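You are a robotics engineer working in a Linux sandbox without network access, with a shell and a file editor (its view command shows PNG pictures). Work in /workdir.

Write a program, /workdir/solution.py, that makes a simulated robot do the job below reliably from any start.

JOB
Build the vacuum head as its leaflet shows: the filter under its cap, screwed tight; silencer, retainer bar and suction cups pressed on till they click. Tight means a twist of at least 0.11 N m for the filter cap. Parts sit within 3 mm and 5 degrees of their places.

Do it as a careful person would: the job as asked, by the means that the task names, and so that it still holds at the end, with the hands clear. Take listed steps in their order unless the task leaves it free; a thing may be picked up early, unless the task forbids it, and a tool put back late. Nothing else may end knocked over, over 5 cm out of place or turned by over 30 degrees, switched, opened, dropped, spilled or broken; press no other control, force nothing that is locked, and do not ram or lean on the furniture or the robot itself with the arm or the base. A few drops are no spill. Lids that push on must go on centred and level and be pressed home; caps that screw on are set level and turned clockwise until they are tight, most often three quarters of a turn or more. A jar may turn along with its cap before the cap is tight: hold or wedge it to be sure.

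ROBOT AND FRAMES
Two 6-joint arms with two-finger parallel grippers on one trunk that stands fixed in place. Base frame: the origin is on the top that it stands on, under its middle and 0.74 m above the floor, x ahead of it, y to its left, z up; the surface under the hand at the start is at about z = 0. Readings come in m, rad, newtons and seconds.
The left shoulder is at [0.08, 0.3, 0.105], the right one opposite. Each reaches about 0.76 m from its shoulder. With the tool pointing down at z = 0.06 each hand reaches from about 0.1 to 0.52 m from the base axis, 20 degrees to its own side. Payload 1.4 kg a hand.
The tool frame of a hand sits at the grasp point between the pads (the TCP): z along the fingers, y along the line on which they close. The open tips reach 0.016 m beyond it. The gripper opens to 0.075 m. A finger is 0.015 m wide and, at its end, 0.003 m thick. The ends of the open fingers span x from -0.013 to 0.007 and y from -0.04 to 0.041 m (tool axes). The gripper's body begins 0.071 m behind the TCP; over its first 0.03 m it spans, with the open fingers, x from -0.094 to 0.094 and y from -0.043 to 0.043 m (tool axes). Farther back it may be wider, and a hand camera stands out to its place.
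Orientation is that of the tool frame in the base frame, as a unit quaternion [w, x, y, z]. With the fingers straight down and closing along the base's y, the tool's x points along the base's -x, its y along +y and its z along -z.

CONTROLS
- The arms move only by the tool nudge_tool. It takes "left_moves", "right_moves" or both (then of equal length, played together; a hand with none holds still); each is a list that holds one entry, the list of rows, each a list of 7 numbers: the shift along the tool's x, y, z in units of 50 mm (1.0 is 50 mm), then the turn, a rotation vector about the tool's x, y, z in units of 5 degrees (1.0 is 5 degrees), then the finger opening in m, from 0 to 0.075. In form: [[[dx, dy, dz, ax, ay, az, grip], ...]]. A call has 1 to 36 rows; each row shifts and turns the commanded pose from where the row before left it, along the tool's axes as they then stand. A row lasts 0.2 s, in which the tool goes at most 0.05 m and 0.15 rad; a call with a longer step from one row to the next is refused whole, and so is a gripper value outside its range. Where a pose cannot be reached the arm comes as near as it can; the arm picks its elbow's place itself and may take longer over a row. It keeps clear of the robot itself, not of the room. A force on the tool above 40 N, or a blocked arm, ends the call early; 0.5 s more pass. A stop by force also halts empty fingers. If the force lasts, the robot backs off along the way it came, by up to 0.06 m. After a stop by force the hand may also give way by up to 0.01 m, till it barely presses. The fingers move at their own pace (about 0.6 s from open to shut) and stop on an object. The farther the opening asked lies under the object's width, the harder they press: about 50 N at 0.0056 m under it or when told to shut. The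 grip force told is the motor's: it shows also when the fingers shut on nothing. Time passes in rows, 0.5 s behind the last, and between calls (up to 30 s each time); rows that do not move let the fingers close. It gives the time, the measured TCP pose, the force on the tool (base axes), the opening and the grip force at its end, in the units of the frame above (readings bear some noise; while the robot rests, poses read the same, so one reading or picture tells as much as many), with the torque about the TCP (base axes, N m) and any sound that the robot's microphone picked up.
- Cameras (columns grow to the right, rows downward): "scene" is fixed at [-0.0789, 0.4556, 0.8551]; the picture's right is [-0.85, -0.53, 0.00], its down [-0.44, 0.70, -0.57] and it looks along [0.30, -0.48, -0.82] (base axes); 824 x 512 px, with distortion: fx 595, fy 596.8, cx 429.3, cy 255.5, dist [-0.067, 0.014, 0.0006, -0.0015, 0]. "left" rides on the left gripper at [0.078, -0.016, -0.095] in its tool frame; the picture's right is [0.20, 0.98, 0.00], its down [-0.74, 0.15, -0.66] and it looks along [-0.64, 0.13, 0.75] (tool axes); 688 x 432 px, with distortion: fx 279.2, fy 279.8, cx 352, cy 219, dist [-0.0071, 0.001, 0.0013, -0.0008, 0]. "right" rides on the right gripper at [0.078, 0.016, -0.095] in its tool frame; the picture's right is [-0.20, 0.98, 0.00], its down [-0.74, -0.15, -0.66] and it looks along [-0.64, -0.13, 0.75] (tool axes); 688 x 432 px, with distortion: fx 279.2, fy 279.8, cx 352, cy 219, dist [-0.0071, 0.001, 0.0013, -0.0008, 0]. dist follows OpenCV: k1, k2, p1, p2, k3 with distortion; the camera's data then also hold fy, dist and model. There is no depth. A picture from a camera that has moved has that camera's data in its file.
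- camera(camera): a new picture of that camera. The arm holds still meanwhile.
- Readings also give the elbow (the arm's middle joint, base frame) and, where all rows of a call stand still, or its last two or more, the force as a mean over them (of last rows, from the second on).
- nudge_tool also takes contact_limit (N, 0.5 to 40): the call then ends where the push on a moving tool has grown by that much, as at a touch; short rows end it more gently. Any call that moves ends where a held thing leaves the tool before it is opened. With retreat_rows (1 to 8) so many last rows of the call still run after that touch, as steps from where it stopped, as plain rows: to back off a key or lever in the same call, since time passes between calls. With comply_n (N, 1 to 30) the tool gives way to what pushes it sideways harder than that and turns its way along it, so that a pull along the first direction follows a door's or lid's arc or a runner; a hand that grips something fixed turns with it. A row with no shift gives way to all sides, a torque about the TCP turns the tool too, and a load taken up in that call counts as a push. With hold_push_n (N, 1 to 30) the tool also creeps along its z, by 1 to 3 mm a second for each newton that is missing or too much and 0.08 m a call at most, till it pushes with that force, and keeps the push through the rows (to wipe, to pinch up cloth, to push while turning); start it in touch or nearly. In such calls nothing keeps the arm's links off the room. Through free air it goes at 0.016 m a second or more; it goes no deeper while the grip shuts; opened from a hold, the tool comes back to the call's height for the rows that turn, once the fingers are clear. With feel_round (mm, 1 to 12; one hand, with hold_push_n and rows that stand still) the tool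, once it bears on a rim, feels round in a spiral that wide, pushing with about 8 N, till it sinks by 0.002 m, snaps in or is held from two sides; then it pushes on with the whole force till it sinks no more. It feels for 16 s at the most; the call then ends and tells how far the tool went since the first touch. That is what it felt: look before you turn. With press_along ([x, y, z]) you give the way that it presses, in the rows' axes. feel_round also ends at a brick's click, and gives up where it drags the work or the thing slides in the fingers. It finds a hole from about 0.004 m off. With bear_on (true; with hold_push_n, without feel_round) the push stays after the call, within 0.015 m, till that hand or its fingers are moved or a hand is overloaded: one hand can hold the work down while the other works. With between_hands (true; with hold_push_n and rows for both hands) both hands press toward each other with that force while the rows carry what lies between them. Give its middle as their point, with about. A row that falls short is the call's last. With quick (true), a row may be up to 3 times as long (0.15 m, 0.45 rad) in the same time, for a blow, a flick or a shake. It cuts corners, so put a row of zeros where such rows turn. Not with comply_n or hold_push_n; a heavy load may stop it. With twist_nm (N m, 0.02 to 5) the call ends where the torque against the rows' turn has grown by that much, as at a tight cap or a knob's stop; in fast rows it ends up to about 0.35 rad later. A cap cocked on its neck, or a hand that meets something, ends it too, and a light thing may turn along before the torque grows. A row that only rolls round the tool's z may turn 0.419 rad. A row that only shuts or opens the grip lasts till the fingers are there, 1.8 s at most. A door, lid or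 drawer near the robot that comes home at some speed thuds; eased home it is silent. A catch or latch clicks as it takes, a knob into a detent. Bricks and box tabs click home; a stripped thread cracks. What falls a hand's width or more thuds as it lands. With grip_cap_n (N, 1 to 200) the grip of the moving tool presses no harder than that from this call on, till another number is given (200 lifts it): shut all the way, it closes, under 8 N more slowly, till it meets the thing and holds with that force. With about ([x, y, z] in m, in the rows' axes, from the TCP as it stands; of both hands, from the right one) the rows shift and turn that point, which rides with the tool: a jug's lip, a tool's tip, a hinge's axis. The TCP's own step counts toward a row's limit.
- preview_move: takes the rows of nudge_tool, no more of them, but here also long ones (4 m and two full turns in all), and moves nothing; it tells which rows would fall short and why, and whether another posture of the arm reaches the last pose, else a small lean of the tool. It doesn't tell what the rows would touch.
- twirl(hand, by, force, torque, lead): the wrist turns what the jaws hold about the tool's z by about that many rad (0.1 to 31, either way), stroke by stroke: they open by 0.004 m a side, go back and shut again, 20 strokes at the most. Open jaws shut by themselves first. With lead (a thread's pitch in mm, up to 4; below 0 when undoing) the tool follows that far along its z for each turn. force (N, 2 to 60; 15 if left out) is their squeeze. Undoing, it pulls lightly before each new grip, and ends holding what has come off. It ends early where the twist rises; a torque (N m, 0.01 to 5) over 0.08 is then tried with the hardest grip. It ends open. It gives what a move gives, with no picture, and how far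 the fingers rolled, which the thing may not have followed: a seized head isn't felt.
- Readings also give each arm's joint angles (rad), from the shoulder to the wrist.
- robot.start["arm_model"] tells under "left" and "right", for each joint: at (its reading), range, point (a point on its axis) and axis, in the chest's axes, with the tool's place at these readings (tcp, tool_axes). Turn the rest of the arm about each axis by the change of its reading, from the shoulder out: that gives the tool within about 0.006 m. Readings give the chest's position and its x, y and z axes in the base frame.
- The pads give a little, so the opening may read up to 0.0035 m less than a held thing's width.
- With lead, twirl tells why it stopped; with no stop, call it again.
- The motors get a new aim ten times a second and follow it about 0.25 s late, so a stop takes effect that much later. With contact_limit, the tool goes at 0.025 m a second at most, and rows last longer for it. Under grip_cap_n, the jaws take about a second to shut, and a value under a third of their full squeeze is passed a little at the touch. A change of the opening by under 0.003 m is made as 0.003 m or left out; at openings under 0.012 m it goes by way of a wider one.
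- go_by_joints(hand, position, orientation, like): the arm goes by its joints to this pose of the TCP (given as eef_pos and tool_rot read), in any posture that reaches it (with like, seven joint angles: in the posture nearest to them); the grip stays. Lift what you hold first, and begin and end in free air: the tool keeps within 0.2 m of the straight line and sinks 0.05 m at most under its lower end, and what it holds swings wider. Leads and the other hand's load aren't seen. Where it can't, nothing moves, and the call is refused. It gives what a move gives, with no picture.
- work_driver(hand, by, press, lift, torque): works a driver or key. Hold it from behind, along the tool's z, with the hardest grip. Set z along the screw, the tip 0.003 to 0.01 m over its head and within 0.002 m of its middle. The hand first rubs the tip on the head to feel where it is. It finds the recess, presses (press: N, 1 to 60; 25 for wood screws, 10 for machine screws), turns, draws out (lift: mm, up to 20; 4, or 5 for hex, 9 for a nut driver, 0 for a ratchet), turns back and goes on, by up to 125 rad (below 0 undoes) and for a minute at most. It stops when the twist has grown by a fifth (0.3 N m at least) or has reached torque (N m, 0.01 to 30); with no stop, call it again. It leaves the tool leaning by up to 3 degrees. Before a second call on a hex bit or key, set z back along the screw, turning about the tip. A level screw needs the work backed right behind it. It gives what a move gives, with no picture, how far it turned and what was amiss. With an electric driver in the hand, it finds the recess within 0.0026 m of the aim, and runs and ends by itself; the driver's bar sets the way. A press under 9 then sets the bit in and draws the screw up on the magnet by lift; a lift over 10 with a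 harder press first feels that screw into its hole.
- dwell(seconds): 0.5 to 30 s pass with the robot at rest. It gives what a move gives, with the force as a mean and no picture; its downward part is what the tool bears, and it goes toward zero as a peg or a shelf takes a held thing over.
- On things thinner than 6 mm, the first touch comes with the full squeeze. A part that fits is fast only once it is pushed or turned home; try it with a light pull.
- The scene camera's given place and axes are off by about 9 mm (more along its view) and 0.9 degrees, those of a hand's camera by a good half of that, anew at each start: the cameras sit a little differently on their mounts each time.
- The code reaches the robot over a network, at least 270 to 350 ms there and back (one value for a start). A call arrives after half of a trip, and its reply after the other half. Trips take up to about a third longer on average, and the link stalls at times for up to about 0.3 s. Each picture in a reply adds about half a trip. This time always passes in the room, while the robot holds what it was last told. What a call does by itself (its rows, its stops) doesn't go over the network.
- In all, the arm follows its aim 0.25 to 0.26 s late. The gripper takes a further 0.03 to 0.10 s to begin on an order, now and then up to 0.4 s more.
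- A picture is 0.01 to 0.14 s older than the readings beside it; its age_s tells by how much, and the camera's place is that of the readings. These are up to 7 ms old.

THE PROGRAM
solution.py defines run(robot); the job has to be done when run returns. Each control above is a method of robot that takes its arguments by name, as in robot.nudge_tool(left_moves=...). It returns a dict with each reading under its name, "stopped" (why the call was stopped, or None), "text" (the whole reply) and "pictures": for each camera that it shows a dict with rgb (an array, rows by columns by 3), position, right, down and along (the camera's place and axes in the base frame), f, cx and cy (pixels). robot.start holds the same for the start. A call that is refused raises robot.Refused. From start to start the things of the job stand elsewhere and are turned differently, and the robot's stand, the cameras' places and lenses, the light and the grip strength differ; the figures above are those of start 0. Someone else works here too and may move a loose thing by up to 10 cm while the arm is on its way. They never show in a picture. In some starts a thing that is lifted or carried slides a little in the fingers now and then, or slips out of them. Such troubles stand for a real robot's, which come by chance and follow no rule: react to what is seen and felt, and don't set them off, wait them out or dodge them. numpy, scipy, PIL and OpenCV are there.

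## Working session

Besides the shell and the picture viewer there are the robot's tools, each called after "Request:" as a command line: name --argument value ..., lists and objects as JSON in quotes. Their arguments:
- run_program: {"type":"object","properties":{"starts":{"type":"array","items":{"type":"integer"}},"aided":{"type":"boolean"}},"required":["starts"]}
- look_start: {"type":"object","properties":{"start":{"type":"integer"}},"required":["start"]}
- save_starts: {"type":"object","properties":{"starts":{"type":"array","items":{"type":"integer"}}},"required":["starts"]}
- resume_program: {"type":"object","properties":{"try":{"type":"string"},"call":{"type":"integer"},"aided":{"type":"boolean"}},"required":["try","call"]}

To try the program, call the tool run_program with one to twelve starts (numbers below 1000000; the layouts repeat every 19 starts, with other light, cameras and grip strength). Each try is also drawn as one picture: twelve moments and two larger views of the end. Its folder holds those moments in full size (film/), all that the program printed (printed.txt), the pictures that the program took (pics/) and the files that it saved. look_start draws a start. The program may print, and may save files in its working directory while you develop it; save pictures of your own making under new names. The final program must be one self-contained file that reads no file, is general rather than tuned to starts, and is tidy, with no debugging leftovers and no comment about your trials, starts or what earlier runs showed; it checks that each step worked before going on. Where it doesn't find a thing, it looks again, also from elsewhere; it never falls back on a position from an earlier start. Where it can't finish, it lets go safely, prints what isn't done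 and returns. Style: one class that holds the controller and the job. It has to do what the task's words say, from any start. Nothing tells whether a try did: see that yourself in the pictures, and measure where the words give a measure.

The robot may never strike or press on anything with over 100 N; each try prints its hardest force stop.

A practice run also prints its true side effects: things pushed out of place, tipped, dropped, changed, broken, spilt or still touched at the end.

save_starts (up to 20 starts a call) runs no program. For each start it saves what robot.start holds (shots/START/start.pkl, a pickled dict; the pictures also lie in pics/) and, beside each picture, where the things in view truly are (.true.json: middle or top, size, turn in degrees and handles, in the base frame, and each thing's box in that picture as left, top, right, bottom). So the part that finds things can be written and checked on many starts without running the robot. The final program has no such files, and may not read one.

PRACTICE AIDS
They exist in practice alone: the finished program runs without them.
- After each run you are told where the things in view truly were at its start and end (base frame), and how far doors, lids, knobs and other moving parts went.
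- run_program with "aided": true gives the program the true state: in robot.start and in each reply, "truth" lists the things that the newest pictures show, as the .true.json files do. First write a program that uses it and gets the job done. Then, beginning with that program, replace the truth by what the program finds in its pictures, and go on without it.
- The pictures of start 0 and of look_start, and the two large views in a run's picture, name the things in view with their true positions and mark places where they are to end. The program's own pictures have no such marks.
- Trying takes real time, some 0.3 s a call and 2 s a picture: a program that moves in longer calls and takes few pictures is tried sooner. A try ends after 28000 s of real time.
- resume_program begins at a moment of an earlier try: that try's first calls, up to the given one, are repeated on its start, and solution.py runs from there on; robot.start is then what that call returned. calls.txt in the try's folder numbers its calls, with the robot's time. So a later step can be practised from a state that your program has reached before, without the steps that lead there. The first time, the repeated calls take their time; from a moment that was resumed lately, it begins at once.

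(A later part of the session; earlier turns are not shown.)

```bash
cd /workdir; cat src/n_survey.py src/o_map.py src/p_plan.py src/q_align.py
```

```text
    def look_from(self, hand, poses):
        """Takes a picture from the first of the poses to which there is a way, and keeps it; None if there is none."""
        if not any(self.travel(hand, pose) for pose in poses):
            return None
        self.views.append(self.photograph(hand))
        return self.views[-1]

    def park(self, hand):
        pose = hand_pose((0.22, 0.42 * SIDE[hand], 0.17), 0.4 * SIDE[hand], 10 * DEG)
        return row_size(self.tool(hand), pose, 0.02) < 1 or self.travel(hand, pose)

    def sight_body(self, view):
        """Uses a view for the calibration if the body shows well in it."""
        return self.note_sighting(view, self.track_body(view))

    def find_body(self, views):
        """Finds the body in the views, near its last place or else anywhere, and calibrates with them."""
        for find, enough in ((self.track_body, 70), (self.search_body, 150))[not self.body_places:]:
            fit = max(map(find, views), key=lambda fit: (fit.quality > 0.65) * fit.quality * min(fit.count, 300))
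            if fit.quality > 0.65 and fit.count > enough:
                break
        else:
            require(False, "the body is nowhere to be seen")
        self.body_places.append(level(fit.pose, 0.0))
        for _ in range(3):
            views = [view for view in views if not self.sight_body(view)]
            if self.sightings:
                self.calibrate()

    def circle_body(self, hand):
        """Looks at the body with many postures of the arm, which shows the errors of its joints."""
        centre = self.body[:3, 3] + TOP * UP
        bearing = np.arctan2(centre[1] - SHOULDER[1] * SIDE[hand], centre[0] - SHOULDER[0])
        for pitch, swing, roll, distance in CIRCLING:
            aim = hand_pose(centre, bearing + swing * DEG, pitch * DEG) @ turn("z", roll * DEG)
            poses = np.array([aim @ shift(x, y, -distance - back) for back in (0, 0.02, -0.02)
                              for x, y in ((0.03, 0), (0.06, 0), (0.03, 0.04), (0.03, -0.04), (0.0, 0))])
            gaps = self.clearance(hand, poses, FULL_OPENING, self.obstacles(), other=self.other_balls(hand))
            poses = poses[(self.slack(hand, poses) > 0.03) & (gaps > 0.025) & (poses[:, 2, 3] > 0.11)]
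            view = self.look_from(hand, poses[:1])
            if view is not None and self.sight_body(view):
                self.calibrate()

    def survey(self, wide=False):
        """Looks over the bench with both hands, calibrates them and finds what is on it."""
        first, spots = not self.body_places, np.array(SURVEY + SURVEY_BEHIND * wide)
        spots += [0.015, 0.015, 0.005, 12, 4] * self.random.uniform(-1, 1, spots.shape) * bool(self.views)
        self.views = []
        for hand, side in SIDE.items():
            if self.views or not first:
                self.park(OTHER[hand])
            if not self.held[hand]:
                self.set_grip(hand, FULL_OPENING)
            views = [self.look_from(hand, [hand_pose((x, y * side, z - sink), heading * side * DEG, pitch * DEG)
                                           for sink in (0, 0.015, 0.03)]) for x, y, z, heading, pitch in spots]
            require(any(views), "the way is blocked")
            if first:
                self.fit_mount(hand, [view for view in views if view])
        for view in self.views:
            self.locate(view)
        self.find_body(self.views)
        for hand in ("right", "left")[:2 * first]:
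            self.park(OTHER[hand])
            self.circle_body(hand)
        self.map_bench(self.views)
        self.outdated = False

    def map_bench(self, views):
        """Finds the leaflets, the shirts, the boards and all loose parts in the views."""
        self.parts = [part for part in self.parts if part.hand or part.mounted]
        self.boards, self.cloth = [], []
        views = [shades for hand in SIDE
                 for shades in with_shades([self.part_view(view) for view in views if view.hand == hand])]
        votes = vote(views)
        self.leaflets = find_leaflets(votes)
        self.cloth = find_cloth(votes, self.leaflets)
        solids = [self.leaflets, *self.cloth, *[placed(self.body, solid) for solid in BODY_SOLIDS]]
        self.boards = find_boards(votes, views, solids)
        solids += [placed(board.pose, solid) for board in self.boards for solid in (*board.kind.solids, LABEL)]
        for offset in SEARCH_SHIFTS:
            shirts = [] if offset[2] else [solid - [0, 0, 0, 0.003] for solid in self.cloth]
            if len(self.parts) < len(STEPS):
                self.seek_parts(views, solids + BASES, [self.leaflets, *shirts], shift(*offset))

    def seek_parts(self, views, solids, masks, frame):
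        """Adds the missing parts that rest on a frame's floor outside the solids and show beside the masks."""
        back = inverse(frame)

        def in_frame(screens):
            screens = [placed(back, solid) for solid in screens]
            return [changed(view, pose=back @ view.pose,
                            blockers=[placed(back, solid) for solid in view.blockers] + screens) for view in views]

        votes = vote(in_frame(masks + self.part_solids()))
        for kind in (BAR, CAP, CUP, STEM, SILENCER, FILTER):
            missing = sum(step.kind is kind for step in STEPS) - sum(part.kind is kind for part in self.parts)
            if missing:
                share = carved(votes[kind.name], [placed(back, solid) for solid in solids + self.part_solids()], 0.001)
                poses = find_parts(kind, share, in_frame(self.screens()), missing,
                                   lambda pose: self.doubt(kind, frame @ pose))
                self.parts += [Record(kind=kind, pose=frame @ pose, hand=None, mounted=False, step=None)
                               for pose in poses]

    def doubt(self, kind, pose):
        """What speaks against a part lying so: it would sink in or float, may be a shirt's fold, or was not there."""
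        balls, bench = move_balls(pose, kind.balls), self.obstacles()
        floors = [bench.solids[0], *[placed(board.pose, SLAB) for board in self.boards]]
        support = min(solid_gap(balls, bench.solids), ball_gap(balls, bench.balls))
        folds = sum(kind is STEM and solid_gap(balls, [shirt]) < -0.006 for shirt in self.cloth)
        misses = sum(np.linalg.norm(middle_of(kind, pose) - blank) < 0.015 for blank in self.blanks)
        return (solid_gap(balls, floors) < -0.006 or support > 0.01) + 0.3 * folds + 0.2 * misses

    def loose_parts(self, kind):
        """The parts of a kind that lie about; looks over the bench anew, and then farther afield, if need be."""
        def known():
            return [part for part in self.parts if part.kind is kind and not part.mounted and not part.hand]

        if self.outdated:
            self.survey()
        if not known():
            self.survey(wide=True)
        require(known(), "it is nowhere to be seen")
        return known()

    def forget(self, part):
        self.parts = [other for other in self.parts if other is not part]
        self.outdated = True


    # ------------------------------------------------------------ choosing grasps

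    def grasp_scores(self, hand, part, pose, rise, room, grasps=None, give=0.0):
        """Rates the tool at each (turn, grasp) of a part with this pose, which is also raised by rise.

        Gives the tool poses and their scores, which are minus infinity where the hand does not reach or
        does not fit with its fingers open by room.
        """
        grasps = grasps or part.kind.grasps
        tools = pose @ part.kind.turns[:, None] @ grasps.poses
        stations = np.array([tools, tools @ shift(z=-STAND_OFF), shift(z=rise) @ tools])
        slack, gaps = np.full(tools.shape[:2], -1.0), np.full(tools.shape[:2], -1.0)
        likely = (np.abs(tools[..., 2, 1]) < 0.2) & (tools[..., 2, 2] < -0.2)
        likely[likely] = arm_joints(hand, stations[:, likely])[1].min(0) > -0.12
        if likely.any():
            slack[likely] = self.slack(hand, stations[:, likely]).min(0)
        bench = self.obstacles([part], give)
        for width in np.unique(grasps.widths):
            chosen = (slack > 0.015) & (grasps.widths == width)
            for station in stations[:2]:
                if chosen.any():
                    found = self.clearance(hand, station[chosen], width + room, bench)
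                    gaps[chosen] = np.where(gaps[chosen] < 0, found, np.minimum(gaps[chosen], found))
                    chosen &= gaps > 0.001
        scores = (np.minimum(gaps, 0.006) / 0.004 + np.minimum(slack, 0.15) / 0.15 + grasps.overlaps / 0.01
                  + 1.5 * -tools[..., 2, 2] - 3 * np.abs(tools[..., 2, 1]))
        return tools, np.where(gaps > 0.001, scores, -np.inf)

    def seating_scores(self, hand, part, step, grasps=None):
        return self.grasp_scores(hand, part, self.body @ step.seat, step.entry + 3 * HOVER, RELEASE_ROOM, grasps)

    def present_grasp(self, part):
        return Record(poses=inverse(part.pose)[None], overlaps=np.zeros(1),
                      widths=np.array([max(self.opening(part.hand), part.width)]))

    def pairings(self, kind, giver, grasps, giving, taking):
        """Tries random pairs of grasps for a handover, given the scores of the giver's and the taker's grasps.

        Gives the indices of the giver's and the taker's grasp, the taker's pose on the part and the pair's score.
        """
        if not (np.isfinite(giving).any() and np.isfinite(taking).any()):
            return np.zeros(0, int), np.zeros(0, int), np.zeros((0, 4, 4)), np.zeros(0)
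        first, second = (self.random.choice(np.flatnonzero(np.isfinite(scores)), 4000) for scores in (giving, taking))
        poses = kind.turns[self.random.integers(len(kind.turns), size=4000)] @ kind.grasps.poses[second]
        relative = inverse(grasps.poses)[first] @ poses
        widths = np.rint(np.c_[grasps.widths[first], kind.grasps.widths[second] + PICK_ROOM] / MM).astype(int)
        scores = np.full(len(poses), -np.inf)
        for pair in np.unique(widths, axis=0):
            chosen = np.flatnonzero((widths == pair).all(1) & (relative[:, 2, 2] < 0.4))
            shapes = hand_shape(giver, pair[0]), hand_shape(OTHER[giver], pair[1])
            for chunk in np.array_split(chosen, len(chosen) // 200 + 1):
                fingers, bodies = hand_gaps(*shapes, relative[chunk])
                scores[chunk] = np.where((fingers > 0.003) & (bodies > 0.015), taking[second[chunk]]
                                         + np.minimum(fingers, 0.008) / 0.004 + np.minimum(bodies, 0.04) / 0.04, -np.inf)
        order = np.argsort(-scores)[:np.isfinite(scores).sum()]
        return first[order], second[order], poses[order], scores[order]

    def grasp_worths(self, part, step, favoured=None):
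        """Yields, for no, one and two handovers, how well each grasp of each hand leads to the seat.

        The search for handovers dwells on the grasps whose favoured scores are finite.
        """
        grasps = part.kind.grasps
        worth = {hand: self.seating_scores(hand, part, step)[1].max(0) for hand in SIDE}
        yield worth
        for _ in range(2):
            passed = {hand: worth[hand].copy() for hand in SIDE}
            for hand in SIDE:
                for giving in (grasps.widths, favoured[hand] if favoured else grasps.widths):
                    first, _, _, scores = self.pairings(part.kind, hand, grasps, giving, worth[OTHER[hand]])
                    np.maximum.at(passed[hand], first, scores - 5)
            worth = passed
            yield worth

    def choose_pick(self, parts, step=None):
        """The best (part, hand, tool pose on the part, width) to begin the step with, or just to lift; or None."""
        for room, give in ((PICK_ROOM, 0.0), (PICK_ROOM, 0.005), (RELEASE_ROOM, 0.009), (RELEASE_ROOM, 0.02)):
            picks = [(part, hand, self.grasp_scores(hand, part, part.pose, 0.03, room, give=give)[1])
                     for part, hand in product(parts, SIDE)]
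            feasible = {hand: np.max([pick[2] for pick in picks if pick[1] == hand], (0, 1)) for hand in SIDE}
            if np.isfinite(list(feasible.values())).any():
                break
        else:
            return None
        for _, _, scores in picks:
            scores += self.setbacks * (self.random.uniform(0, 0.3, scores.shape) + self.random.uniform(0, 0.5))
        for worth in chain(self.grasp_worths(parts[0], step, feasible) if step else [], [dict.fromkeys(SIDE, 0.0)]):
            part, hand, scores = max(picks, key=lambda pick: (pick[2] + worth[pick[1]]).max())
            if np.isfinite((scores + worth[hand]).max()):
                k, grasp = np.unravel_index((scores + worth[hand]).argmax(), scores.shape)
                grasps = part.kind.grasps
                return part, hand, part.kind.turns[k] @ grasps.poses[grasp], grasps.widths[grasp], room

    def handover_choices(self, part, step):
        """Yields ways to hand a part over: the giver's pose, the taker's pose on the part and the width there."""
        giver, taker, count = part.hand, OTHER[part.hand], 6000
        places = shift(*self.random.uniform([0.18, -0.12, 0.08], [0.36, 0.12, 0.22], (count, 3)).T)
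        places[:, :3, :3] = Rotation.random(count, self.random).as_matrix()
        bench = self.obstacles()
        places = places[self.slack(giver, places) > 0.1]
        places = places[self.clearance(giver, places, self.opening(giver), bench, self.load_balls(giver)) > 0.025]
        for worth in self.grasp_worths(part, step):
            _, grasps, poses, _ = self.pairings(part.kind, giver, self.present_grasp(part), np.zeros(1), worth[taker])
            for grasp, pose in zip(grasps[:40], poses):
                width = part.kind.grasps.widths[grasp]
                tools = np.array([places @ part.pose @ pose @ shift(z=-back) for back in (0, STAND_OFF)])
                slack = self.slack(taker, tools).min(0)
                for k in np.argsort(2 * places[:, 2, 3] - np.minimum(slack, 0.25) + (slack < 0.1))[:8]:
                    links = [link_balls(hand, arm_joints(hand, tool)[0])
                             for hand, tool in ((giver, places[k]), (taker, tools[0, k]))]
                    if (slack[k] > 0.1 and ball_gap(*links) > 0.03
                            and self.clearance(taker, tools[:, k], width + PICK_ROOM, bench).min() > 0.02):
                        yield places[k], pose, width
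                        break
    # ------------------------------------------------------------ lining up

    def anchored_view(self, hand):
        """A new picture whose camera pose is taken from the body; notices if the body has been moved."""
        view = self.photograph(hand)
        fit = fit_outline([self.body_view(view)], body_outline, self.body, [0.0015] * 3 + [0.005] * 3, (5, 3, 2, 2))
        view.anchored = fit.quality > 0.6 and fit.count > 30
        if view.anchored:
            view.fix = inverse(view.tool) @ self.body @ inverse(fit.pose) @ view.tool
            self.locate(view)
        elif fit.count > 60 and fit.quality < 0.5:
            fit = self.track_body(view)
            if fit.quality < 0.65:
                fit = self.search_body(self.body_view(view))
            require(fit.quality > 0.4, "the body is no longer there")
            if fit.quality > 0.65 and row_size(self.body, level(fit.pose, 0.0), 0.003) > 1:
                self.body_places.append(level(fit.pose, 0.0))
                require(False, "the body has been moved")
        return view

    def watch(self, hand, part, keep_off):
        """Takes a hand to where its camera sees a part from beside the other hand, clear of the other's poses."""
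        point, other = self.part_pose(part)[:3, 3], OTHER[hand]
        heading, pitch, roll, distance, down, side = self.random.uniform(
            [0, -0.3, -2, 0.11, -0.65, -0.4], [2 * np.pi, 1.2, 2, 0.3, -0.25, 0.4], (5000, 6)).T
        ways = unit(np.c_[down, side + 0.13 * SIDE[hand], np.ones(len(side))])
        poses = (hand_pose(point, heading, pitch) @ turn("z", roll)
                 @ shift(*-(self.mount[hand][:3, 3] + distance[:, None] * ways).T))
        poses = poses[self.slack(hand, poses) > 0.04]
        if len(poses):
            poses = poses[self.clearance(hand, poses, self.opening(hand), self.obstacles(),
                                         other=self.other_balls(hand, keep_off)) > 0.016]
        hands = [placed(self.tool(other), solid) for solid in hand_shape(other, round(self.opening(other) / MM)).solids]
        solids = self.part_view(Record(hands=hands), part).blockers
        spots = point + corners([-0.005, 0.005], [-0.005, 0.005], [0, 0.006])
        scores = [(0.1 + abs(unit(eye - point) @ self.tool(other)[:3, 1])) / np.linalg.norm(eye - point)
                  * (1 - hidden(spots, eye, solids).mean()) for eye in (poses @ self.mount[hand])[:, :3, 3]]
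        order = np.argsort(scores)[::-1]
        return any(self.travel(hand, poses[order[rank]]) for rank in (0, 1, 3, 7, 15, 31) if rank < len(order))

    def fit_held(self, part, views, wobble):
        """Finds how a part lies in the fingers; the first view is that of the hand that holds it."""
        tool, shaded = views[0].tool, [self.part_view(view, part) for view in views]
        spread = [0.003, 0.0006, 0.003, 0.01, 0.06, 0.01]
        fit = fit_part(shaded, part.kind, tool @ part.pose, tool, spread, wobble)
        if fit.quality < 0.7:
            slips = [tool @ shift(x, 0, z) @ turn("y", angle * DEG) @ part.pose
                     for x, z, angle in product((-0.005, 0, 0.005), (-0.004, 0, 0.006), (-20, 0, 20))]
            fits = [fit_part(shaded, part.kind, pose, tool, spread, wobble, (8, 5, 3, 2)) for pose in slips]
            rival = max(fits, key=lambda other: other.quality * other.count)
            if rival.quality * rival.count > 1.15 * fit.quality * fit.count:
                fit = fit_part(shaded, part.kind, rival.pose, tool, spread, wobble)
        if fit.quality > 0.4:
            part.pose = inverse(tool) @ fit.pose
        return fit.quality > 0.4

    def line_up(self, part, goal, depth, hands):
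        """Brings a held part to a pose, depth above its seat, till the hands' pictures show it there; gives its pose."""
        hand, spots = part.hand, part.kind.balls[:, :3]
        for moves in range(6):
            views = [self.anchored_view(looker) for looker in hands]
            self.check_hold(hand)
            require(self.fit_held(part, views, 0.0002), "it does not show in the fingers")
            now = views[0].tool @ part.pose
            wanted = shift(*goal[:3, 3] - now[:3, 3]) @ righted(now, UP)
            if not part.kind.round:
                wanted = min(goal @ part.kind.turns, key=lambda pose: -pose[:3, 0] @ now[:3, 0])
            miss = apply(wanted, spots) - apply(now, spots)
            allowed = 0.0004 + 0.0001 * moves + 0.02 * spots[:, 2]
            if moves == 5 or (np.linalg.norm(miss[:, :2], axis=1) < allowed).all() and abs(miss[:, 2].mean()) < 0.003:
                return now
            tool = wanted @ inverse(now) @ self.tool(hand)
            lowering = shift(z=np.array([0, -depth]))
            gaps = self.clearance(hand, lowering @ wanted @ inverse(part.pose), self.opening(hand), self.obstacles(),
                                  other=self.other_balls(hand))
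            require(gaps.min() > -0.003 and self.slack(hand, lowering @ tool).min() > -0.02
                    and angle_between(now[:3, 2], UP) < 12 * DEG, "it has shifted in the fingers")
            self.follow(hand, [shift(z=0.005) @ tool], 0.01, rest=0, ending=self.swing_in(hand, shift(z=0.005) @ tool)
                        + list(self.as_read(hand, shift(z=np.array([0.0025, 0, 0])) @ tool)))
```

```bash
cd /workdir; cat src/r_carry.py src/s_job.py; cat tr.py
```

```text
    # ------------------------------------------------------------ picking and carrying

    def go(self, hand, goal, onward=()):
        """Travels to a pose, with the other hand out of the way if need be, and checks the load."""
        other = OTHER[hand]
        arrived = self.travel(hand, goal, onward)
        if not arrived and not self.reading["stopped"] and not self.held[other] and self.park(other):
            arrived = self.travel(hand, goal, onward)
        self.check_hold(hand)
        require(arrived, "the way is blocked")

    def check_hold(self, hand):
        part = self.held[hand]
        if part and self.reading["stopped"]:
            self.set_grip(hand, 0.0)
        if part and self.opening(hand) < 0.004:
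            self.held[hand] = None
            self.forget(part)
            require(False, "it slipped out of the fingers")

    def take(self, hand, part, tool, grasp, width):
        """Feels its way to a pose and takes over a part that it has in that grasp there; else backs off."""
        opening = self.grip[hand]
        self.slide(hand, tool @ shift(z=-0.02), 0.02, rest=0)
        stopped = self.slide(hand, tool, 0.006, contact_limit=7)
        if not stopped or np.linalg.norm((self.felt_tool(hand) - tool)[:3, 3]) < 0.003:
            self.set_grip(hand, 0.0, part.kind.squeeze)
            if 0.45 * width < self.opening(hand) < width + 0.006:
                part.hand, part.pose, part.width = hand, inverse(grasp), width
                self.held[hand] = part
                return True
        self.back_off(hand, opening)
        return False

    def back_off(self, hand, opening):
        """Opens the fingers and draws them back along their length."""
        self.set_grip(hand, opening)
        self.held[hand] = None
        self.slide(hand, self.tool(hand) @ shift(z=-STAND_OFF), rest=0)

    def pick(self, part, hand, grasp, width, room):
        self.park(OTHER[hand])
        self.set_grip(hand, width + room)
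        self.go(hand, part.pose @ grasp @ shift(z=-STAND_OFF), [part.pose @ grasp])
        fit = fit_part([self.part_view(self.photograph(hand), part)], part.kind, part.pose, np.eye(4),
                       [0.003, 0.003, 0.001, 0.02, 0.02, 0.05], 0.0001)
        if fit.quality > 0.6:
            part.pose = fit.pose
        if fit.quality < 0.4 or not self.take(hand, part, part.pose @ grasp, grasp, width):
            self.blanks.append(middle_of(part.kind, part.pose))
            self.forget(part)
            require(False, "it is no longer there" if fit.quality < 0.4 else "the fingers did not get hold of it")
        self.slide(hand, shift(z=0.03) @ self.tool(hand), 0.01)
        self.check_hold(hand)

    def hand_over(self, part, step):
        giver, taker = part.hand, OTHER[part.hand]
        self.park(taker)
        for _, (place, grasp, width) in zip(range(4), self.handover_choices(part, step)):
            self.go(giver, place)
            self.set_grip(taker, width + PICK_ROOM)
            tool = self.part_pose(part) @ grasp
            if self.travel(taker, tool @ shift(z=-STAND_OFF), [tool]):
                break
        else:
            require(False, "there is no way to hand it over")
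        views, expected = [self.photograph(giver), self.photograph(taker)], self.part_pose(part)
        self.check_hold(giver)
        require(self.fit_held(part, views, 0.0007), "it does not show in the fingers")
        pose = views[0].tool @ part.pose
        fit = fit_part([self.part_view(views[1], part)], part.kind, pose, pose, [0.0012] * 3 + [0.01] * 3, 0.0001)
        pose = fit.pose if fit.quality > 0.4 else pose
        require(np.linalg.norm((pose @ grasp - expected @ grasp)[:3, 3]) < 0.006, "it has slid in the fingers")
        require(self.take(taker, part, pose @ grasp, grasp, width), "the other hand did not get hold of it")
        self.back_off(giver, self.opening(giver) + PICK_ROOM)
        self.check_hold(taker)

    def set_down(self, part):
        """Lowers a held part onto a free spot of the table, in as steady an attitude as it can, and lets go."""
        hand, bench, count = part.hand, self.obstacles(), 3000
        self.park(OTHER[hand])
        spots = np.c_[self.random.uniform([0.18, -0.4], [0.4, 0.4], (count, 2)), np.full(count, 0.004)]
        points = np.c_[spots, np.zeros(count)][:, None]
        room = np.minimum(solid_gap(points, bench.solids[1:]), ball_gap(points, bench.balls)) - part.kind.radius
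        tools = (shift(*spots.T) @ turn("z", self.random.uniform(-np.pi, np.pi, count))
                 @ turn("y", np.pi + self.random.uniform(-0.5, 0.5, count)))
        load = move_balls(tools, self.load_balls(hand))
        lowest = np.minimum((load[..., 2] - load[..., 3]).min(1), tools[:, 2, 3] - FINGERTIP - 0.003)
        tools = shift(z=-lowest) @ tools
        upright = np.abs((tools @ part.pose)[:, 2, 2])
        scores = (np.minimum(room, 0.05) / 0.03 - np.minimum(np.arccos(upright), np.arcsin(upright) + 0.1)
                  - 2 * np.linalg.norm(spots[:, :2] - [0.3, self.tool(hand)[1, 3]], axis=1))
        scores[self.slack(hand, np.array([tools, shift(z=0.05) @ tools])).min(0) < 0.03] = -np.inf
        for k in np.argsort(-scores)[:40]:
            if (np.isfinite(scores[k]) and self.clearance(hand, tools[[k]], part.width + PICK_ROOM, bench)[0] > 0.002
                    and self.travel(hand, shift(z=0.05) @ tools[k], tools[[k]])):
                self.slide(hand, tools[k], 0.006, contact_limit=4)
                self.back_off(hand, self.opening(hand) + PICK_ROOM)
                return self.forget(part)
            self.check_hold(hand)
        require(False, "there is nowhere to put it down")

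    def make_room(self, part):
        """Takes a loose neighbour that is in the way of a part to a free spot."""
        neighbours = [other for other in self.parts if other is not part and not other.mounted
                      and np.linalg.norm(other.pose[:3, 3] - part.pose[:3, 3]) < 0.12]
        for other in sorted(neighbours, key=lambda other: np.linalg.norm(other.pose[:3, 3] - part.pose[:3, 3])):
            choice = self.choose_pick([other])
            if choice:
                self.pick(*choice)
                return self.set_down(other)
        self.outdated = True
        require(False, "no hand can get at it")

    def fetch(self, step):
        """Gets a part for the step into a hand that can seat it; gives the part and the tool's pose at the seat."""
        for _ in range(6):
            part = self.in_hand
            if part and part.kind is step.kind:
                tools, scores = self.seating_scores(part.hand, part, step, self.present_grasp(part))
                if np.isfinite(scores.max()):
                    return part, tools[scores.argmax(), 0]
                self.hand_over(part, step)
            elif part:
                self.set_down(part)
            else:
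                parts = self.loose_parts(step.kind)
                choice = self.choose_pick(parts, step)
                if choice:
                    self.pick(*choice)
                else:
                    self.make_room(parts[0])
        require(False, "no hand can bring it to its place")

    # ------------------------------------------------------------ seating

    def insert(self, part, step, tool):
        """Lowers a held part onto its mate till it rests there."""
        hand, watcher = part.hand, OTHER[part.hand]
        self.park(watcher)
        above, depth = shift(z=step.entry + 3 * HOVER) @ tool, step.entry + HOVER
        self.go(hand, above, [tool])
        self.set_grip(watcher, FULL_OPENING)
        hands = [hand] + [watcher] * self.watch(watcher, part, [above, tool, tool @ shift(z=-STAND_OFF)])
        for attempt in range(12):
            aside = step.play * np.sqrt(attempt) * np.array([np.cos(2.4 * attempt), np.sin(2.4 * attempt)])
            pose = self.line_up(part, shift(*aside, depth) @ self.body @ step.seat, depth, hands)
            start = self.tool(hand)
            if self.lower(hand, pose[2, 3] - step.seat[2, 3] - step.rest) < step.caught:
                return
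            self.slide(hand, start, 0.005)
            self.keep_step(hand)
        require(False, "it does not go into its place")

    def lower(self, hand, depth):
        """Lowers the hand in short stages till its load bears on something; gives what is left of the depth."""
        start, felt, unloaded = self.tool(hand), self.felt_tool(hand)[2, 3], self.force(hand)[2]
        for stage in np.arange(0.003, depth + 0.006, 0.003):
            self.slide(hand, shift(z=-stage) @ start, 0.002, rest=2)
            sunk = felt - self.felt_tool(hand)[2, 3]
            if stage - sunk > 0.003 or self.force(hand)[2] > unloaded + (5 if depth - sunk > 0.003 else 2.5):
                return depth - sunk
        return 0.0

    def push(self, part):
        """Pushes a held part straight down, harder and harder, till it snaps home; then eases off where it is."""
        hand = part.hand
        self.set_grip(hand, 0.0, 1.5 * part.kind.squeeze)
        start, felt, heard = self.command[hand], self.felt_tool(hand)[2, 3], self.snaps
        joints = arm_joints(hand, start)[0]
        nudged = arm_frames(hand, joints + 1e-5 * np.eye(6))[-1]
        lever = (nudged @ part.pose - start @ part.pose)[:, 2, 3] / 1e-5
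        for force in range(6, 50, 4):
            target = arm_frames(hand, joints - force * lever / JOINT_STIFFNESS)[-1]
            if self.snaps > heard or self.force(hand)[2] > 30 or arm_joints(hand, target)[1] < -0.03:
                break
            if self.send(hand, np.array([*between(self.command[hand], target, 2), target, target])):
                break
        sunk = np.clip(felt - self.felt_tool(hand)[2, 3] - 0.0015, 0, 0.008)
        self.send(hand, between(self.command[hand], shift(z=-sunk) @ start, 8))

    def is_fast(self, part):
        """Whether a part has been heard to snap home, and not to pop off again."""
        return self.snaps > part.earlier_snaps

    def regrip(self, part):
        """Takes a fresh hold, from above, of a part that rests on its mate."""
        pose, grasps = self.part_pose(part), part.kind.grasps
        choices = [(hand, *self.grasp_scores(hand, part, pose, 0.0, RELEASE_ROOM)) for hand in SIDE]
        choices = [(hand, tools, scores - 3 * tools[..., 2, 2] + self.random.uniform(0, 0.3, scores.shape))
                   for hand, tools, scores in choices]
        hand, tools, scores = max(choices, key=lambda choice: choice[2].max())
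        require(np.isfinite(scores.max()), "no hand can take hold of it")
        best = np.unravel_index(scores.argmax(), scores.shape)
        tool, width = tools[best], grasps.widths[best[1]]
        self.park(OTHER[hand])
        self.set_grip(hand, width + RELEASE_ROOM)
        self.go(hand, tool @ shift(z=-STAND_OFF), [tool])
        error = shift(*(self.tool(hand) - self.anchored_view(hand).tool)[:3, 3])
        require(self.take(hand, part, error @ tool, inverse(pose) @ tool, width), "the fingers did not get hold of it")

    def let_go(self, part, step):
        """Leaves a held part on its seat."""
        self.back_off(part.hand, max(self.opening(part.hand), part.width) + RELEASE_ROOM)
        part.hand, part.mounted, part.step = None, True, step
        part.pose = shift(z=0.0 if self.is_fast(part) else step.rest) @ step.seat

    def screw_on(self, cap):
        """Turns the cap clockwise, stroke by stroke, till it resists; tells whether it did."""
        collar, width = self.body @ shift(*COLLAR, 0.098), 2 * CAP.radius + PICK_ROOM
        strokes = []
        for hand, tilt in product(SIDE, range(-30, 31, 10)):
            tools = (collar @ turn("z", np.arange(720, 0, -5) * DEG) @ hand_pose((0, 0, 0), 0.0, tilt * DEG)
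                     @ shift(0.001, 0, -0.003))
            stations = np.array([tools, tools @ shift(z=-STAND_OFF)])
            free = self.slack(hand, stations).min(0) > 0.02
            if free.any():
                free[free] = self.clearance(hand, tools[free], width, self.obstacles([cap])) > 0.006
            runs = np.flatnonzero(np.diff(np.r_[0, free, 0])).reshape(-1, 2)
            strokes += [(min(end - first, 36) - abs(tilt) / 5, hand, tools[first:end][:42]) for first, end in runs]
        require(strokes, "no hand can turn it")
        _, hand, stroke = max(strokes, key=lambda choice: choice[0])
        self.park(OTHER[hand])
        self.set_grip(hand, width)
        self.go(hand, stroke[0] @ shift(z=-STAND_OFF), stroke[::3])
        stroke = shift(*(self.tool(hand) - self.anchored_view(hand).tool)[:3, 3]) @ stroke
        self.slide(hand, stroke[0], 0.006)
        turned, resisted = 0.0, 0
        while resisted < 2 and turned < 5:
            self.set_grip(hand, 0.0, CAP.squeeze)
            if not CAP.radius < self.opening(hand) < 2 * CAP.radius + 0.004:
                break
            stopped = self.follow(hand, stroke, 0.016, twist_nm=0.17)
            reached = np.linalg.norm(stroke - self.tool(hand), axis=(1, 2)).argmin()
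            resisted = resisted + 1 if stopped else 0
            turned += reached / 72
            self.set_grip(hand, width)
            stroke = shift(z=-0.001 * reached / 72) @ stroke
            self.follow(hand, stroke[reached::-1], 0.022)
            self.keep_step(hand)
            self.slide(hand, stroke[0])
        self.back_off(hand, width)
        return resisted >= 2

    def seat_offset(self, part, step):
        """How far above its seat pictures show a part that stands straight there; None if they don't."""
        seat = self.body @ step.seat
        hands = [hand for hand in SIDE if np.linalg.norm(self.tool(hand)[:3, 3] - seat[:3, 3]) < 0.25
                 or self.watch(hand, part, [self.tool(OTHER[hand])])]
        require(hands, "no hand can look at it")
        views = [self.part_view(self.anchored_view(hand), part) for hand in hands]
        spread = [0.0007, 0.0007, 0.003, 0.02, 0.02, 0.01]
        fit = max((fit_part(views, part.kind, shift(z=rise) @ seat, seat, spread, 0.0002, (5, 4, 3, 2, 2))
                   for rise in np.arange(0, step.entry, 0.005)), key=lambda fit: fit.quality)
        if fit.quality < 0.45 or angle_between(fit.pose[:3, 2], UP) > 6 * DEG:
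            return None
        return fit.pose[2, 3] - seat[2, 3]

    def check_seat(self, part, step):
        """Gives how far above its seat a part stands; gives it up for lost if two looks don't show it there."""
        for look in range(2):
            offset = self.seat_offset(part, step)
            if offset is not None and offset < step.rest + 0.005:
                return offset
            for hand in SIDE if look == 0 else ():
                self.watch(hand, part, [self.tool(OTHER[hand])])
        self.forget(part)
        require(False, "it is not in its place")

    # ------------------------------------------------------------ the job

    def mount_part(self, step):
        """Does what is still to do of a step."""
        part = next((part for part in self.parts if part.step is step), None)
        if not part:
            part, tool = self.fetch(step)
            part.earlier_snaps = self.snaps
            self.insert(part, step, tool)
            if step.snaps and not self.is_fast(part):
                self.push(part)
            self.let_go(part, step)
        offset = self.check_seat(part, step)
        if step.snaps and (offset > 0.003 or not self.is_fast(part)):
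            self.regrip(part)
            self.push(part)
            self.let_go(part, step)
            self.check_seat(part, step)
            require(self.is_fast(part), "it has not clicked home")
        if step.kind is CAP:
            require(self.screw_on(part), "it is not tight")
            require(self.check_seat(part, step) < 0.003, "it has not screwed down")
        part.pose = step.seat

    def carry_out(self, step):
        """Tries a step again and again; tells whether it got done."""
        fumbles = 0
        for self.setbacks in range(ATTEMPTS):
            try:
                if fumbles >= 3:
                    self.set_down(self.in_hand)
                self.mount_part(step)
                return True
            except (RuntimeError, self.robot.Refused) as setback:
                print(f"{step.kind.name}: {setback}")
                fumbles = fumbles + 1 if self.in_hand else 0
        return False

    def build(self):
        """Builds the vacuum head, clears the hands and tells what is left undone."""
        for hand in SIDE:
            self.slide(hand, hand_pose((0.34, 0.3 * SIDE[hand], 0.15), 0.0, 5 * DEG), 0.03)
        undone = list(dropwhile(self.carry_out, STEPS))
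        with suppress(RuntimeError, self.robot.Refused):
            if self.in_hand:
                self.set_down(self.in_hand)
        for hand in SIDE:
            self.park(hand)
        print("Not done: " + ", ".join(step.kind.name for step in undone) if undone else "The vacuum head is built.")


def run(robot):
    VacuumHeadBuilder(robot).build()
"""dev tracing subclass"""
from exp import *
import functools, time
def fmt(x):
    if isinstance(x,Record): return getattr(getattr(x,'kind',x),'name','R')
    if isinstance(x,np.ndarray): return 'T%s'%(x[:3,3]*1000).round().astype(int) if x.shape==(4,4) else 'A%s'%(x.shape,)
    if isinstance(x,float): return '%.4f'%x
    if isinstance(x,tuple): return '('+','.join(fmt(y) for y in x)+')'
    if isinstance(x,list): return 'L%d'%len(x)
    return str(x)[:60]
class Traced(Dev):
    depth=0
    def log(s,*a): say('  '*s.depth+' '.join(str(x) for x in a))
    def take_reply(s,r):
        h=[l for l in r['text'].splitlines() if l.startswith('heard') or 'reach' in l or 'leant' in l]
        if h or r['stopped']: s.log('#%d'%s.robot.calls,'!!',h,r['stopped'])
        return super().take_reply(r)
    def true_rel(s,part):
        T=s.robot.truth
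        if not T: return ''
        bt=[t for t in T if t['name']=='vacuum head body']
        if not bt: return ''
        B=inverse(shift(*bt[0]['centre'][:2])@turn('z',bt[0]['yaw']*DEG)); me=apply(inverse(s.body),middle_of(part.kind,s.part_pose(part)))
        c=[(apply(B,t['centre']),t) for t in T if t['name']==NAME[part.kind.name]]
        if not c: return ''
        p,t=min(c,key=lambda c:np.linalg.norm(c[0]-me)); return 'true %s tilt %s'%((p*1000).round(1),t['tilt'])
    def fit_held(s,part,views,wobble):
        old=part.pose; ok=super().fit_held(part,views,wobble); m=lambda P:middle_of(part.kind,P)
        if not ok or wobble>0.0005 or np.abs(m(part.pose)-m(old)).max()>0.001: s.log('held',len(views),[getattr(v,'anchored','-') for v in views],'d',((m(part.pose)-m(old))*1000).round(1),'ang %.1f'%np.degrees(angle_between(old[:3,2],part.pose[:3,2])),LAST[-1],'at',(m(inverse(s.body)@views[0].tool@part.pose)*1000).round(1),s.true_rel(part))
        return ok
    def line_up(s,part,goal,depth,hands):
        c=s.robot.calls; s.lining=True; P=super().line_up(part,goal,depth,hands); s.lining=False
        s.log('lined',(s.robot.calls-c)//(1+len(hands)),[v.anchored for v in s.shots[-len(hands):]],LAST[-1],'miss',((P-goal)[:3,3]*1000).round(1),'at',(middle_of(part.kind,inverse(s.body)@P)*1000).round(1),s.true_rel(part)); return P
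    def seat_offset(s,part,step):
        o=super().seat_offset(part,step); s.log('seat offset',fmt(o),'q',LAST[-int(np.ceil(step.entry/0.005)):],s.true_rel(part)); return o
    def take(s,hand,part,tool,grasp,width):
        ok=super().take(hand,part,tool,grasp,width); e=inverse(tool)@s.felt_tool(hand)
        s.log('take',hand,ok,'w %.1f of %.1f'%(s.opening(hand)*1000,width*1000),'N',s.reading[hand+'_gripper_force'],'err',(e[:3,3]*1000).round(1),'tilt %.0f'%np.degrees(angle_between(tool[:3,2],-UP)),'h %.0f'%(tool[2,3]*1000),LAST[-1]); return ok
    def send(s,hand,targets,**k):
        r=super().send(hand,targets,**k)
        if s.verbose: s.log('#%d'%s.robot.calls,'lag',((s.felt_tool(hand)-s.tool(hand))[:3,3]*1000).round(1),'z %.1f'%(s.felt_tool(hand)[2,3]*1000),'F',s.force(hand).round(1),'Tz',s.reading[hand+'_ft_torque'][2],'w',s.opening(hand))
        return r
    verbose=0
    def carry_out(s,step):
        k=[x is step for x in STEPS].index(True)
        if k<s.first: return True
        s.depth=0; s.dump('s%d'%k); s.log('=== step',k,step.kind.name,'call',s.robot.calls); return super().carry_out(step)
    first=0
    def map_bench(s,views):
        super().map_bench(views); s.log('map',len(s.boards),len(s.cloth),*[p.kind.name[-3:] for p in s.parts if not p.mounted and not p.hand])
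    def allowed(s,hand,poses):
        ok=super().allowed(hand,poses)
        if not ok: s.log('#%d'%s.robot.calls,'PREVIEW',fmt(poses[-1]),s.robot.log[-1][2]['text'][:150])
        return ok
    def travel(s,hand,goal,onward=()):
        ok=super().travel(hand,goal,onward)
        if not ok: s.log('#%d'%s.robot.calls,'no travel',hand,fmt(goal))
        return ok
    def check_hold(s,hand):
        if s.held[hand] and s.opening(hand)<0.004: s.log('#%d'%s.robot.calls,'LOST',hand)
        super().check_hold(hand)
LAST=['']
_fp=vh.fit_part
def _fit_part(*a,**k):
    f=_fp(*a,**k); LAST.append('q%.2f/%d'%(f.quality,f.count)); del LAST[:-30]; return f
vh.fit_part=_fit_part
def traced(name,verbose=0):
    def f(s,*a,**k):
        s.log('#%d t%.0f cpu%.0f'%(s.robot.calls,s.reading['time'],time.process_time()),name,*[fmt(x) for x in a]); s.depth+=1; s.verbose+=verbose
        try:
            r=getattr(super(Traced,s),name)(*a,**k)
            if r is not None and r is not True: s.log('->',fmt(r))
            return r
        except RuntimeError as e: s.log('SETBACK',e); raise
        finally: s.depth-=1; s.verbose-=verbose
    setattr(Traced,name,f)
for n in ('mount_part','pick','hand_over','insert','regrip','set_down','watch','survey','find_body','make_room'): traced(n)
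for n in ('lower','push','screw_on'): traced(n,1)
class Aided(Traced):
    def loose_parts(s,kind):
        return [p for p in s.parts if p.kind is kind and not p.mounted and not p.hand]
def session(robot,src,f,name='s',cls=Aided):
    robot=Log(robot); b=cls.load(robot,src)
    if not b.parts: b.from_truth(); b.leaflets=np.array([[-0.85,0,0.53,0.85*0.47]])
    for p in b.parts: p.misses=getattr(p,'misses',0)
    try: f(b)
    except Exception: say(traceback.format_exc())
    say('calls',robot.calls); b.dump(name); robot.save()

def full(robot,src=None,last=99):
    robot=Log(robot)
    try:
        if src:
            b=Traced.load(robot,src); b.first=int(src.split('/s')[-1]); b.depth=b.verbose=0
            for k,step in enumerate(STEPS[:last+1]):
                if not b.carry_out(step): break
            else:
                if last>=len(STEPS)-1: [b.park(h) for h in SIDE]
        else: b=Traced(robot); b.build()
    except Exception: say(traceback.format_exc())
    say('END calls',robot.calls,'t',b.reading['time'],'cpu',time.process_time()); b.dump('end'); robot.save()
```

```bash
cd /workdir; cat ed.py harness.py dev.py; cat t46.py t49.py t50.py; cat build.py lg.sh
```

```text
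"""helper for edits"""
def sub(path,old,new,count=1):
    s=open('/workdir/'+path).read(); assert s.count(old)>=1,(path,old[:60]); assert count!=1 or s.count(old)==1,('many',path,old[:60])
    open('/workdir/'+path,'w').write(s.replace(old,new))
def span(path,start,end,new):
    s=open('/workdir/'+path).read(); i=s.index(start); j=s.index(end,i+1) if end else len(s)
    open('/workdir/'+path,'w').write(s[:i]+new+s[j:])
"""dev subclass with dump / load and truth access"""
import sys; sys.path.insert(0,'/workdir')
from dev import *
from vh import *
import vh
COUNT=[0]
def fill(v):
    if v.rgb is None:
        fs=sorted((f for f in os.listdir(v.path[0]+'/pics') if f.endswith('png') and not f.startswith('000')),key=lambda f:int(f.split('_')[0]))
        f=fs[v.path[1]]; assert v.hand in f
        v.rgb=cv2.GaussianBlur(cv2.imread(v.path[0]+'/pics/'+f)[...,::-1].copy(),(0,0),0.6)
    return v
class Dev(VacuumHeadBuilder):
    def photograph(s,hand):
        v=super().photograph(hand); v.truth=getattr(s.robot,'truth',None); v.call=s.robot.calls
        s.shots=getattr(s,'shots',[]); s.shots.append(v); v.path=(os.getcwd(),COUNT[0]); COUNT[0]+=1
        for o in s.shots[:-6]:
            if o.rgb is not None and not any(o is w for w in s.views): o.rgb=None
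        return v
    def dump(s,name):
        d={k:v for k,v in vars(s).items() if k!='robot'}; d['calls']=s.robot.calls
        d['reading']={k:v for k,v in s.reading.items() if k!='pictures'}
        light=lambda v:changed(v,rgb=None) if hasattr(v,'path') else v
        d['views']=[light(v) for v in s.views]; d['shots']=[light(v) for v in getattr(s,'shots',[])]
        f=open(name+'.pkl','wb'); _P(f).dump(d); f.close()
    @classmethod
    def load(cls,robot,path):
        d=_U(open('/workdir/runs/'+path+'.pkl','rb')).load()
        if robot is None: robot=Record(start=d['reading'],calls=0)
        b=cls(robot); robot.calls=d.pop('calls'); vars(b).update(d)
        for v in b.views+getattr(b,'shots',[]):
            if isinstance(getattr(v,'path',0),str): v.path=(os.path.dirname(os.path.dirname(v.path)),[w.call for w in b.shots].index(v.call))
        for v in b.views: fill(v)
        if hasattr(robot,'r'): b.shots=[]
        return b
    def things(s):
        out={}
        for v in s.views:
            for t in v.truth or []: out[(t['name'],tuple(np.round(t['centre'],3)))]=t
        return list(out.values())
    def frame(s,things=None):
        """true world -> my world"""
        t=[t for t in things or s.things() if t['name']=='vacuum head body'][0]
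        return s.body@inverse(shift(*t['centre'][:2])@turn('z',t['yaw']*DEG))
    def from_truth(s):
        F=s.frame(); s.parts=[]; s.boards=[]; s.cloth=[]
        for t in s.things():
            T=F@shift(*t['centre'])@turn('z',t.get('yaw',0)*DEG); n=t['name']
            if n in KINDS:
                k=KINDS[n]; P=T@turn('x',t['tilt']*DEG)@shift(z=-k.length/2)
                if k.round:
                    vs=[v for v in s.views if inside(v,project(v,T[:3,3]),12) and not hidden(T[None,:3,3],v.pose[:3,3],v.blockers)[0] and np.linalg.norm(v.pose[:3,3]-T[:3,3])<0.33]
                    st=[P] if t['tilt'] in(0,180) else [T@turn('z',a*DEG)@turn('x',t['tilt']*DEG)@shift(z=-k.length/2) for a in range(0,360,15)]
                    P=max((fit_outline(vs[:6],k.outline,p,[.004]*3+[.1,.1,.001],(8,6,4,3,2,2)) for p in st),key=lambda f:f.quality).pose
                    P=axis_pose(P[:3,3],P[:3,2])
                s.parts.append(Record(kind=k,pose=P,hand=None,mounted=False))
            elif 'board' in n: s.boards.append(Record(kind=STEM_BOARD if 'stem' in n else CUP_BOARD,pose=level(T,0)))
            elif 'shirt' in n: s.cloth.append(placed(shift(*T[:2,3]),hull(corners([-.13,.13],[-.095,.095],[0,.025]))))
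KINDS={'cup stem':STEM,'air filter':FILTER,'suction cup':CUP,'filter cap':CAP,'silencer':SILENCER,'retainer bar':BAR}
import copyreg
class _P(pickle.Pickler):
    def persistent_id(s,o):
        if isinstance(o,Record):
            for n in ('STEM','FILTER','CUP','CAP','SILENCER','BAR','STEM_BOARD','CUP_BOARD'):
                if o is getattr(vh,n): return n
            for k,st in enumerate(vh.STEPS):
                if o is st: return 'STEPS%d'%k
class _U(pickle.Unpickler):
    def persistent_load(s,n): return vh.STEPS[int(n[5:])] if n.startswith('STEPS') else getattr(vh,n)
def crop(v,point,half=0.04,size=300):
    c=project(v,np.array(point)); r=int(half*v.focal[0]/np.linalg.norm(v.pose[:3,3]-point))
    im=cv2.getRectSubPix(v.rgb,(2*r,2*r),(float(c[0]),float(c[1])))
    return cv2.resize(im,(size,size),interpolation=cv2.INTER_CUBIC)[::-1,::-1].copy()
def sheet(ims,cols,path,gain=1.0):
    ims=list(ims); ims+=[np.zeros_like(ims[0])]*(-len(ims)%cols)
    im=np.vstack([np.hstack(ims[i:i+cols]) for i in range(0,len(ims),cols)])
    cv2.imwrite(path,np.clip(im[...,::-1]*gain,0,255).astype(np.uint8))
def overlay(v,outline,pose,im=None,reach=2):
    im=v.rgb.copy() if im is None else im
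    pts,px,ac,sl,lk=visible_outline(v,outline,pose)
    if len(px):
        off,cl=find_edges(v,px,ac,lk,reach)
        for p,o,c in zip(px,off,cl): cv2.circle(im,tuple(np.rint(p).astype(int)),1,(0,255,0) if c>0 and abs(o)<1.2 else (255,0,0),-1)
    return im
"""development helpers: logging wrapper around robot"""
import numpy as np, pickle, time, os, sys, traceback
from kin import *
np.set_printoptions(precision=4,suppress=True,linewidth=200)
_out=open('out.txt','a') if os.getcwd().startswith('/workdir/runs') else None
def say(*a): print(*a,file=_out,flush=True)
class Log:
    def __init__(s,robot,calls=0):
        s.r=robot; s.log=[('start',{},s.strip(robot.start))]; s.start=robot.start; s.Refused=robot.Refused; s.last=dict(robot.start); s.calls=calls; s.truth=robot.start.get('truth')
    def strip(s,r):
        r=dict(r); r['pictures']={}
        return r
    def __getattr__(s,name):
        f=getattr(s.r,name)
        def call(**k):
            s.calls+=1
            r=f(**k); s.log.append((name,k,s.strip(r)))
            if 'left_eef_pos' in r: s.last=r
            if r.get('truth'): s.truth=r['truth']
            return r
        return call
    def save(s): pickle.dump(s.log,open('log.pkl','wb'))
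def pose(r,h): return np.array(r[h+'_eef_pos']),q2R(r[h+'_tool_rot'])
from harness import *
b=Dev.load(None,'031_start14/s7'); e=Dev.load(None,'031_start14/end')
vs=[fill(v) for v in e.shots if v.call in (552,553)]
bar=[p for p in b.parts if p.kind is BAR][0]
for v in vs: print(v.hand,(to_step(v.fix)*[1000,1000,1000,57,57,57]).round(1))
T=[t for t in vs[0].truth if t['name']=='retainer bar'][0]; F=b.frame(vs[0].truth); P=F@shift(*T['centre'])@turn('z',T['yaw']*DEG)@shift(z=-0.0055)
bar.pose=P; ims=[]
for v in vs:
    w=b.part_view(v,bar); f=fit_part([w],BAR,P,P,[.002]*3+[.02]*3,0.0001); print(f.quality,f.count,(to_step(inverse(P)@f.pose)*[1000,1000,1000,57,57,57]).round(1))
    im=overlay(w,BAR.outline,P); w2=changed(b.body_view(v),rgb=im); im=overlay(w2,body_outline,b.body); ims.append(im[::-1,::-1].copy())
sheet([cv2.resize(i,None,fx=2,fy=2) for i in ims],1,'tmp/m.png',1.0)
from harness import *
b=Dev.load(None,'031_start15/s2'); step=STEPS[2]
part,hand,G,w,room=b.choose_pick(b.loose_parts(SILENCER),step)
part.hand,part.pose,part.width=hand,inverse(G),w; b.held[hand]=part; b.reading[hand+'_gripper_width']=0.0184
o=OTHER[hand]; b.command[o]=hand_pose((0.22,0.42*SIDE[o],0.17),0.4*SIDE[o],10*DEG); b.reading[o+'_gripper_width']=0.075
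tools,scores=b.seating_scores(hand,part,step,b.present_grasp(part)); T=tools[scores.argmax(),0]; above=shift(z=step.entry+3*HOVER)@T
b.command[hand]=b.as_read(hand,above); print(hand,T.round(2),scores.T.round(1))
def travel(h,goal,onward=()):
    r=[len(w) for w in islice(b.routes(h,goal),3)]; print('travel',(goal[:3,3]*1000).round(),((goal@b.mount[h])[:3,3]*1000).round(),r); return False
b.travel=travel
_c=b.clearance
def cl(*a,**k):
    g=_c(*a,**k)
    if len(g)>320: print('n',len(g),(g>0.016).sum(),(g>0.008).sum(), (_c(*a)>0.016).sum())
    return g
b.clearance=cl
b.watch(o,part,[above,T,T@shift(z=-STAND_OFF)])
from harness import *
def joined(outlines):
    return lambda eye: tuple(np.vstack(column) for column in zip(*(outline(eye) for outline in outlines)))
for run in sys.argv[1:]:
    e=Dev.load(None,run+'/end'); rows=[]
    for k in range(1,12):
        try: b=Dev.load(None,run+'/s%d'%k); n=Dev.load(None,run+'/s%d'%(k+1)) if k<11 else e
        except FileNotFoundError: break
        vs=[v for v in e.shots if b.robot.calls<v.call<=n.robot.calls and hasattr(v,'anchored')][:4]
        seated=[moved_outline(o.kind.outline,o.pose) for o in b.parts if o.mounted]; O=joined([body_outline,*seated])
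        for v in vs:
            fill(v); hands=v.hands; v.fix=np.eye(4); b.locate(v)
            held=[placed(v.tool,hull(corners([-.015,.015],[-.015,.015],[-.01,.04])))] if v.opening<0.035 else []
            w=b.body_view(v); w.blockers=w.blockers+held
            A=changed(v,blockers=v.hands+held+[s+[0,0,0,0.0012] for s in b.screens()]+[placed(b.body,s) for s in BODY_CORES])
            t0=time.process_time(); f=fit_outline([w],body_outline,b.body,[0.0015]*3+[0.005]*3,(5,3,2,2))
            t1=time.process_time(); g=fit_outline([A],O,b.body,[0.0015]*3+[0.005]*3,(5,3,2,2))
            t2=time.process_time(); h=fit_outline([A],O,b.body,[0.002]*3+[0.008]*3,(14,9,5,3,2,2))
            p=np.r_[STEPS[k].seat[:2,3],0.1]; d=lambda x:(apply(x.pose,p)-apply(b.body,p))*1000
            rows.append((k,v.call,f.quality,f.count,g.quality,g.count,h.quality,np.linalg.norm(d(f)),np.linalg.norm((d(g)-d(f))[:2]),np.linalg.norm((d(h)-d(g))[:2]),t1-t0,t2-t1))
            v.rgb=None
    R=np.array(rows); print(run,len(R),'median',np.median(R,0)[2:].round(2),'90%',np.percentile(R,90,0)[7:10].round(2))
    for r in R:
        if r[2]<0.65 or r[3]<35 or r[4]<0.65 or r[8]>0.7 or r[9]>0.5: print('   ',r[:-2].round(2))
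import glob
open('/workdir/vh.py','w').write(''.join(open(f).read() for f in sorted(glob.glob('/workdir/src/*.py'))).rstrip()+'\n')
#!/bin/bash
# short log of a run
grep -v ' lag \[' runs/$1/out.txt | grep -v ' watch ' | grep -v ' lower ' | grep -v ' insert ' | grep -v ' mount_part ' | cut -c1-${2:-170}
```

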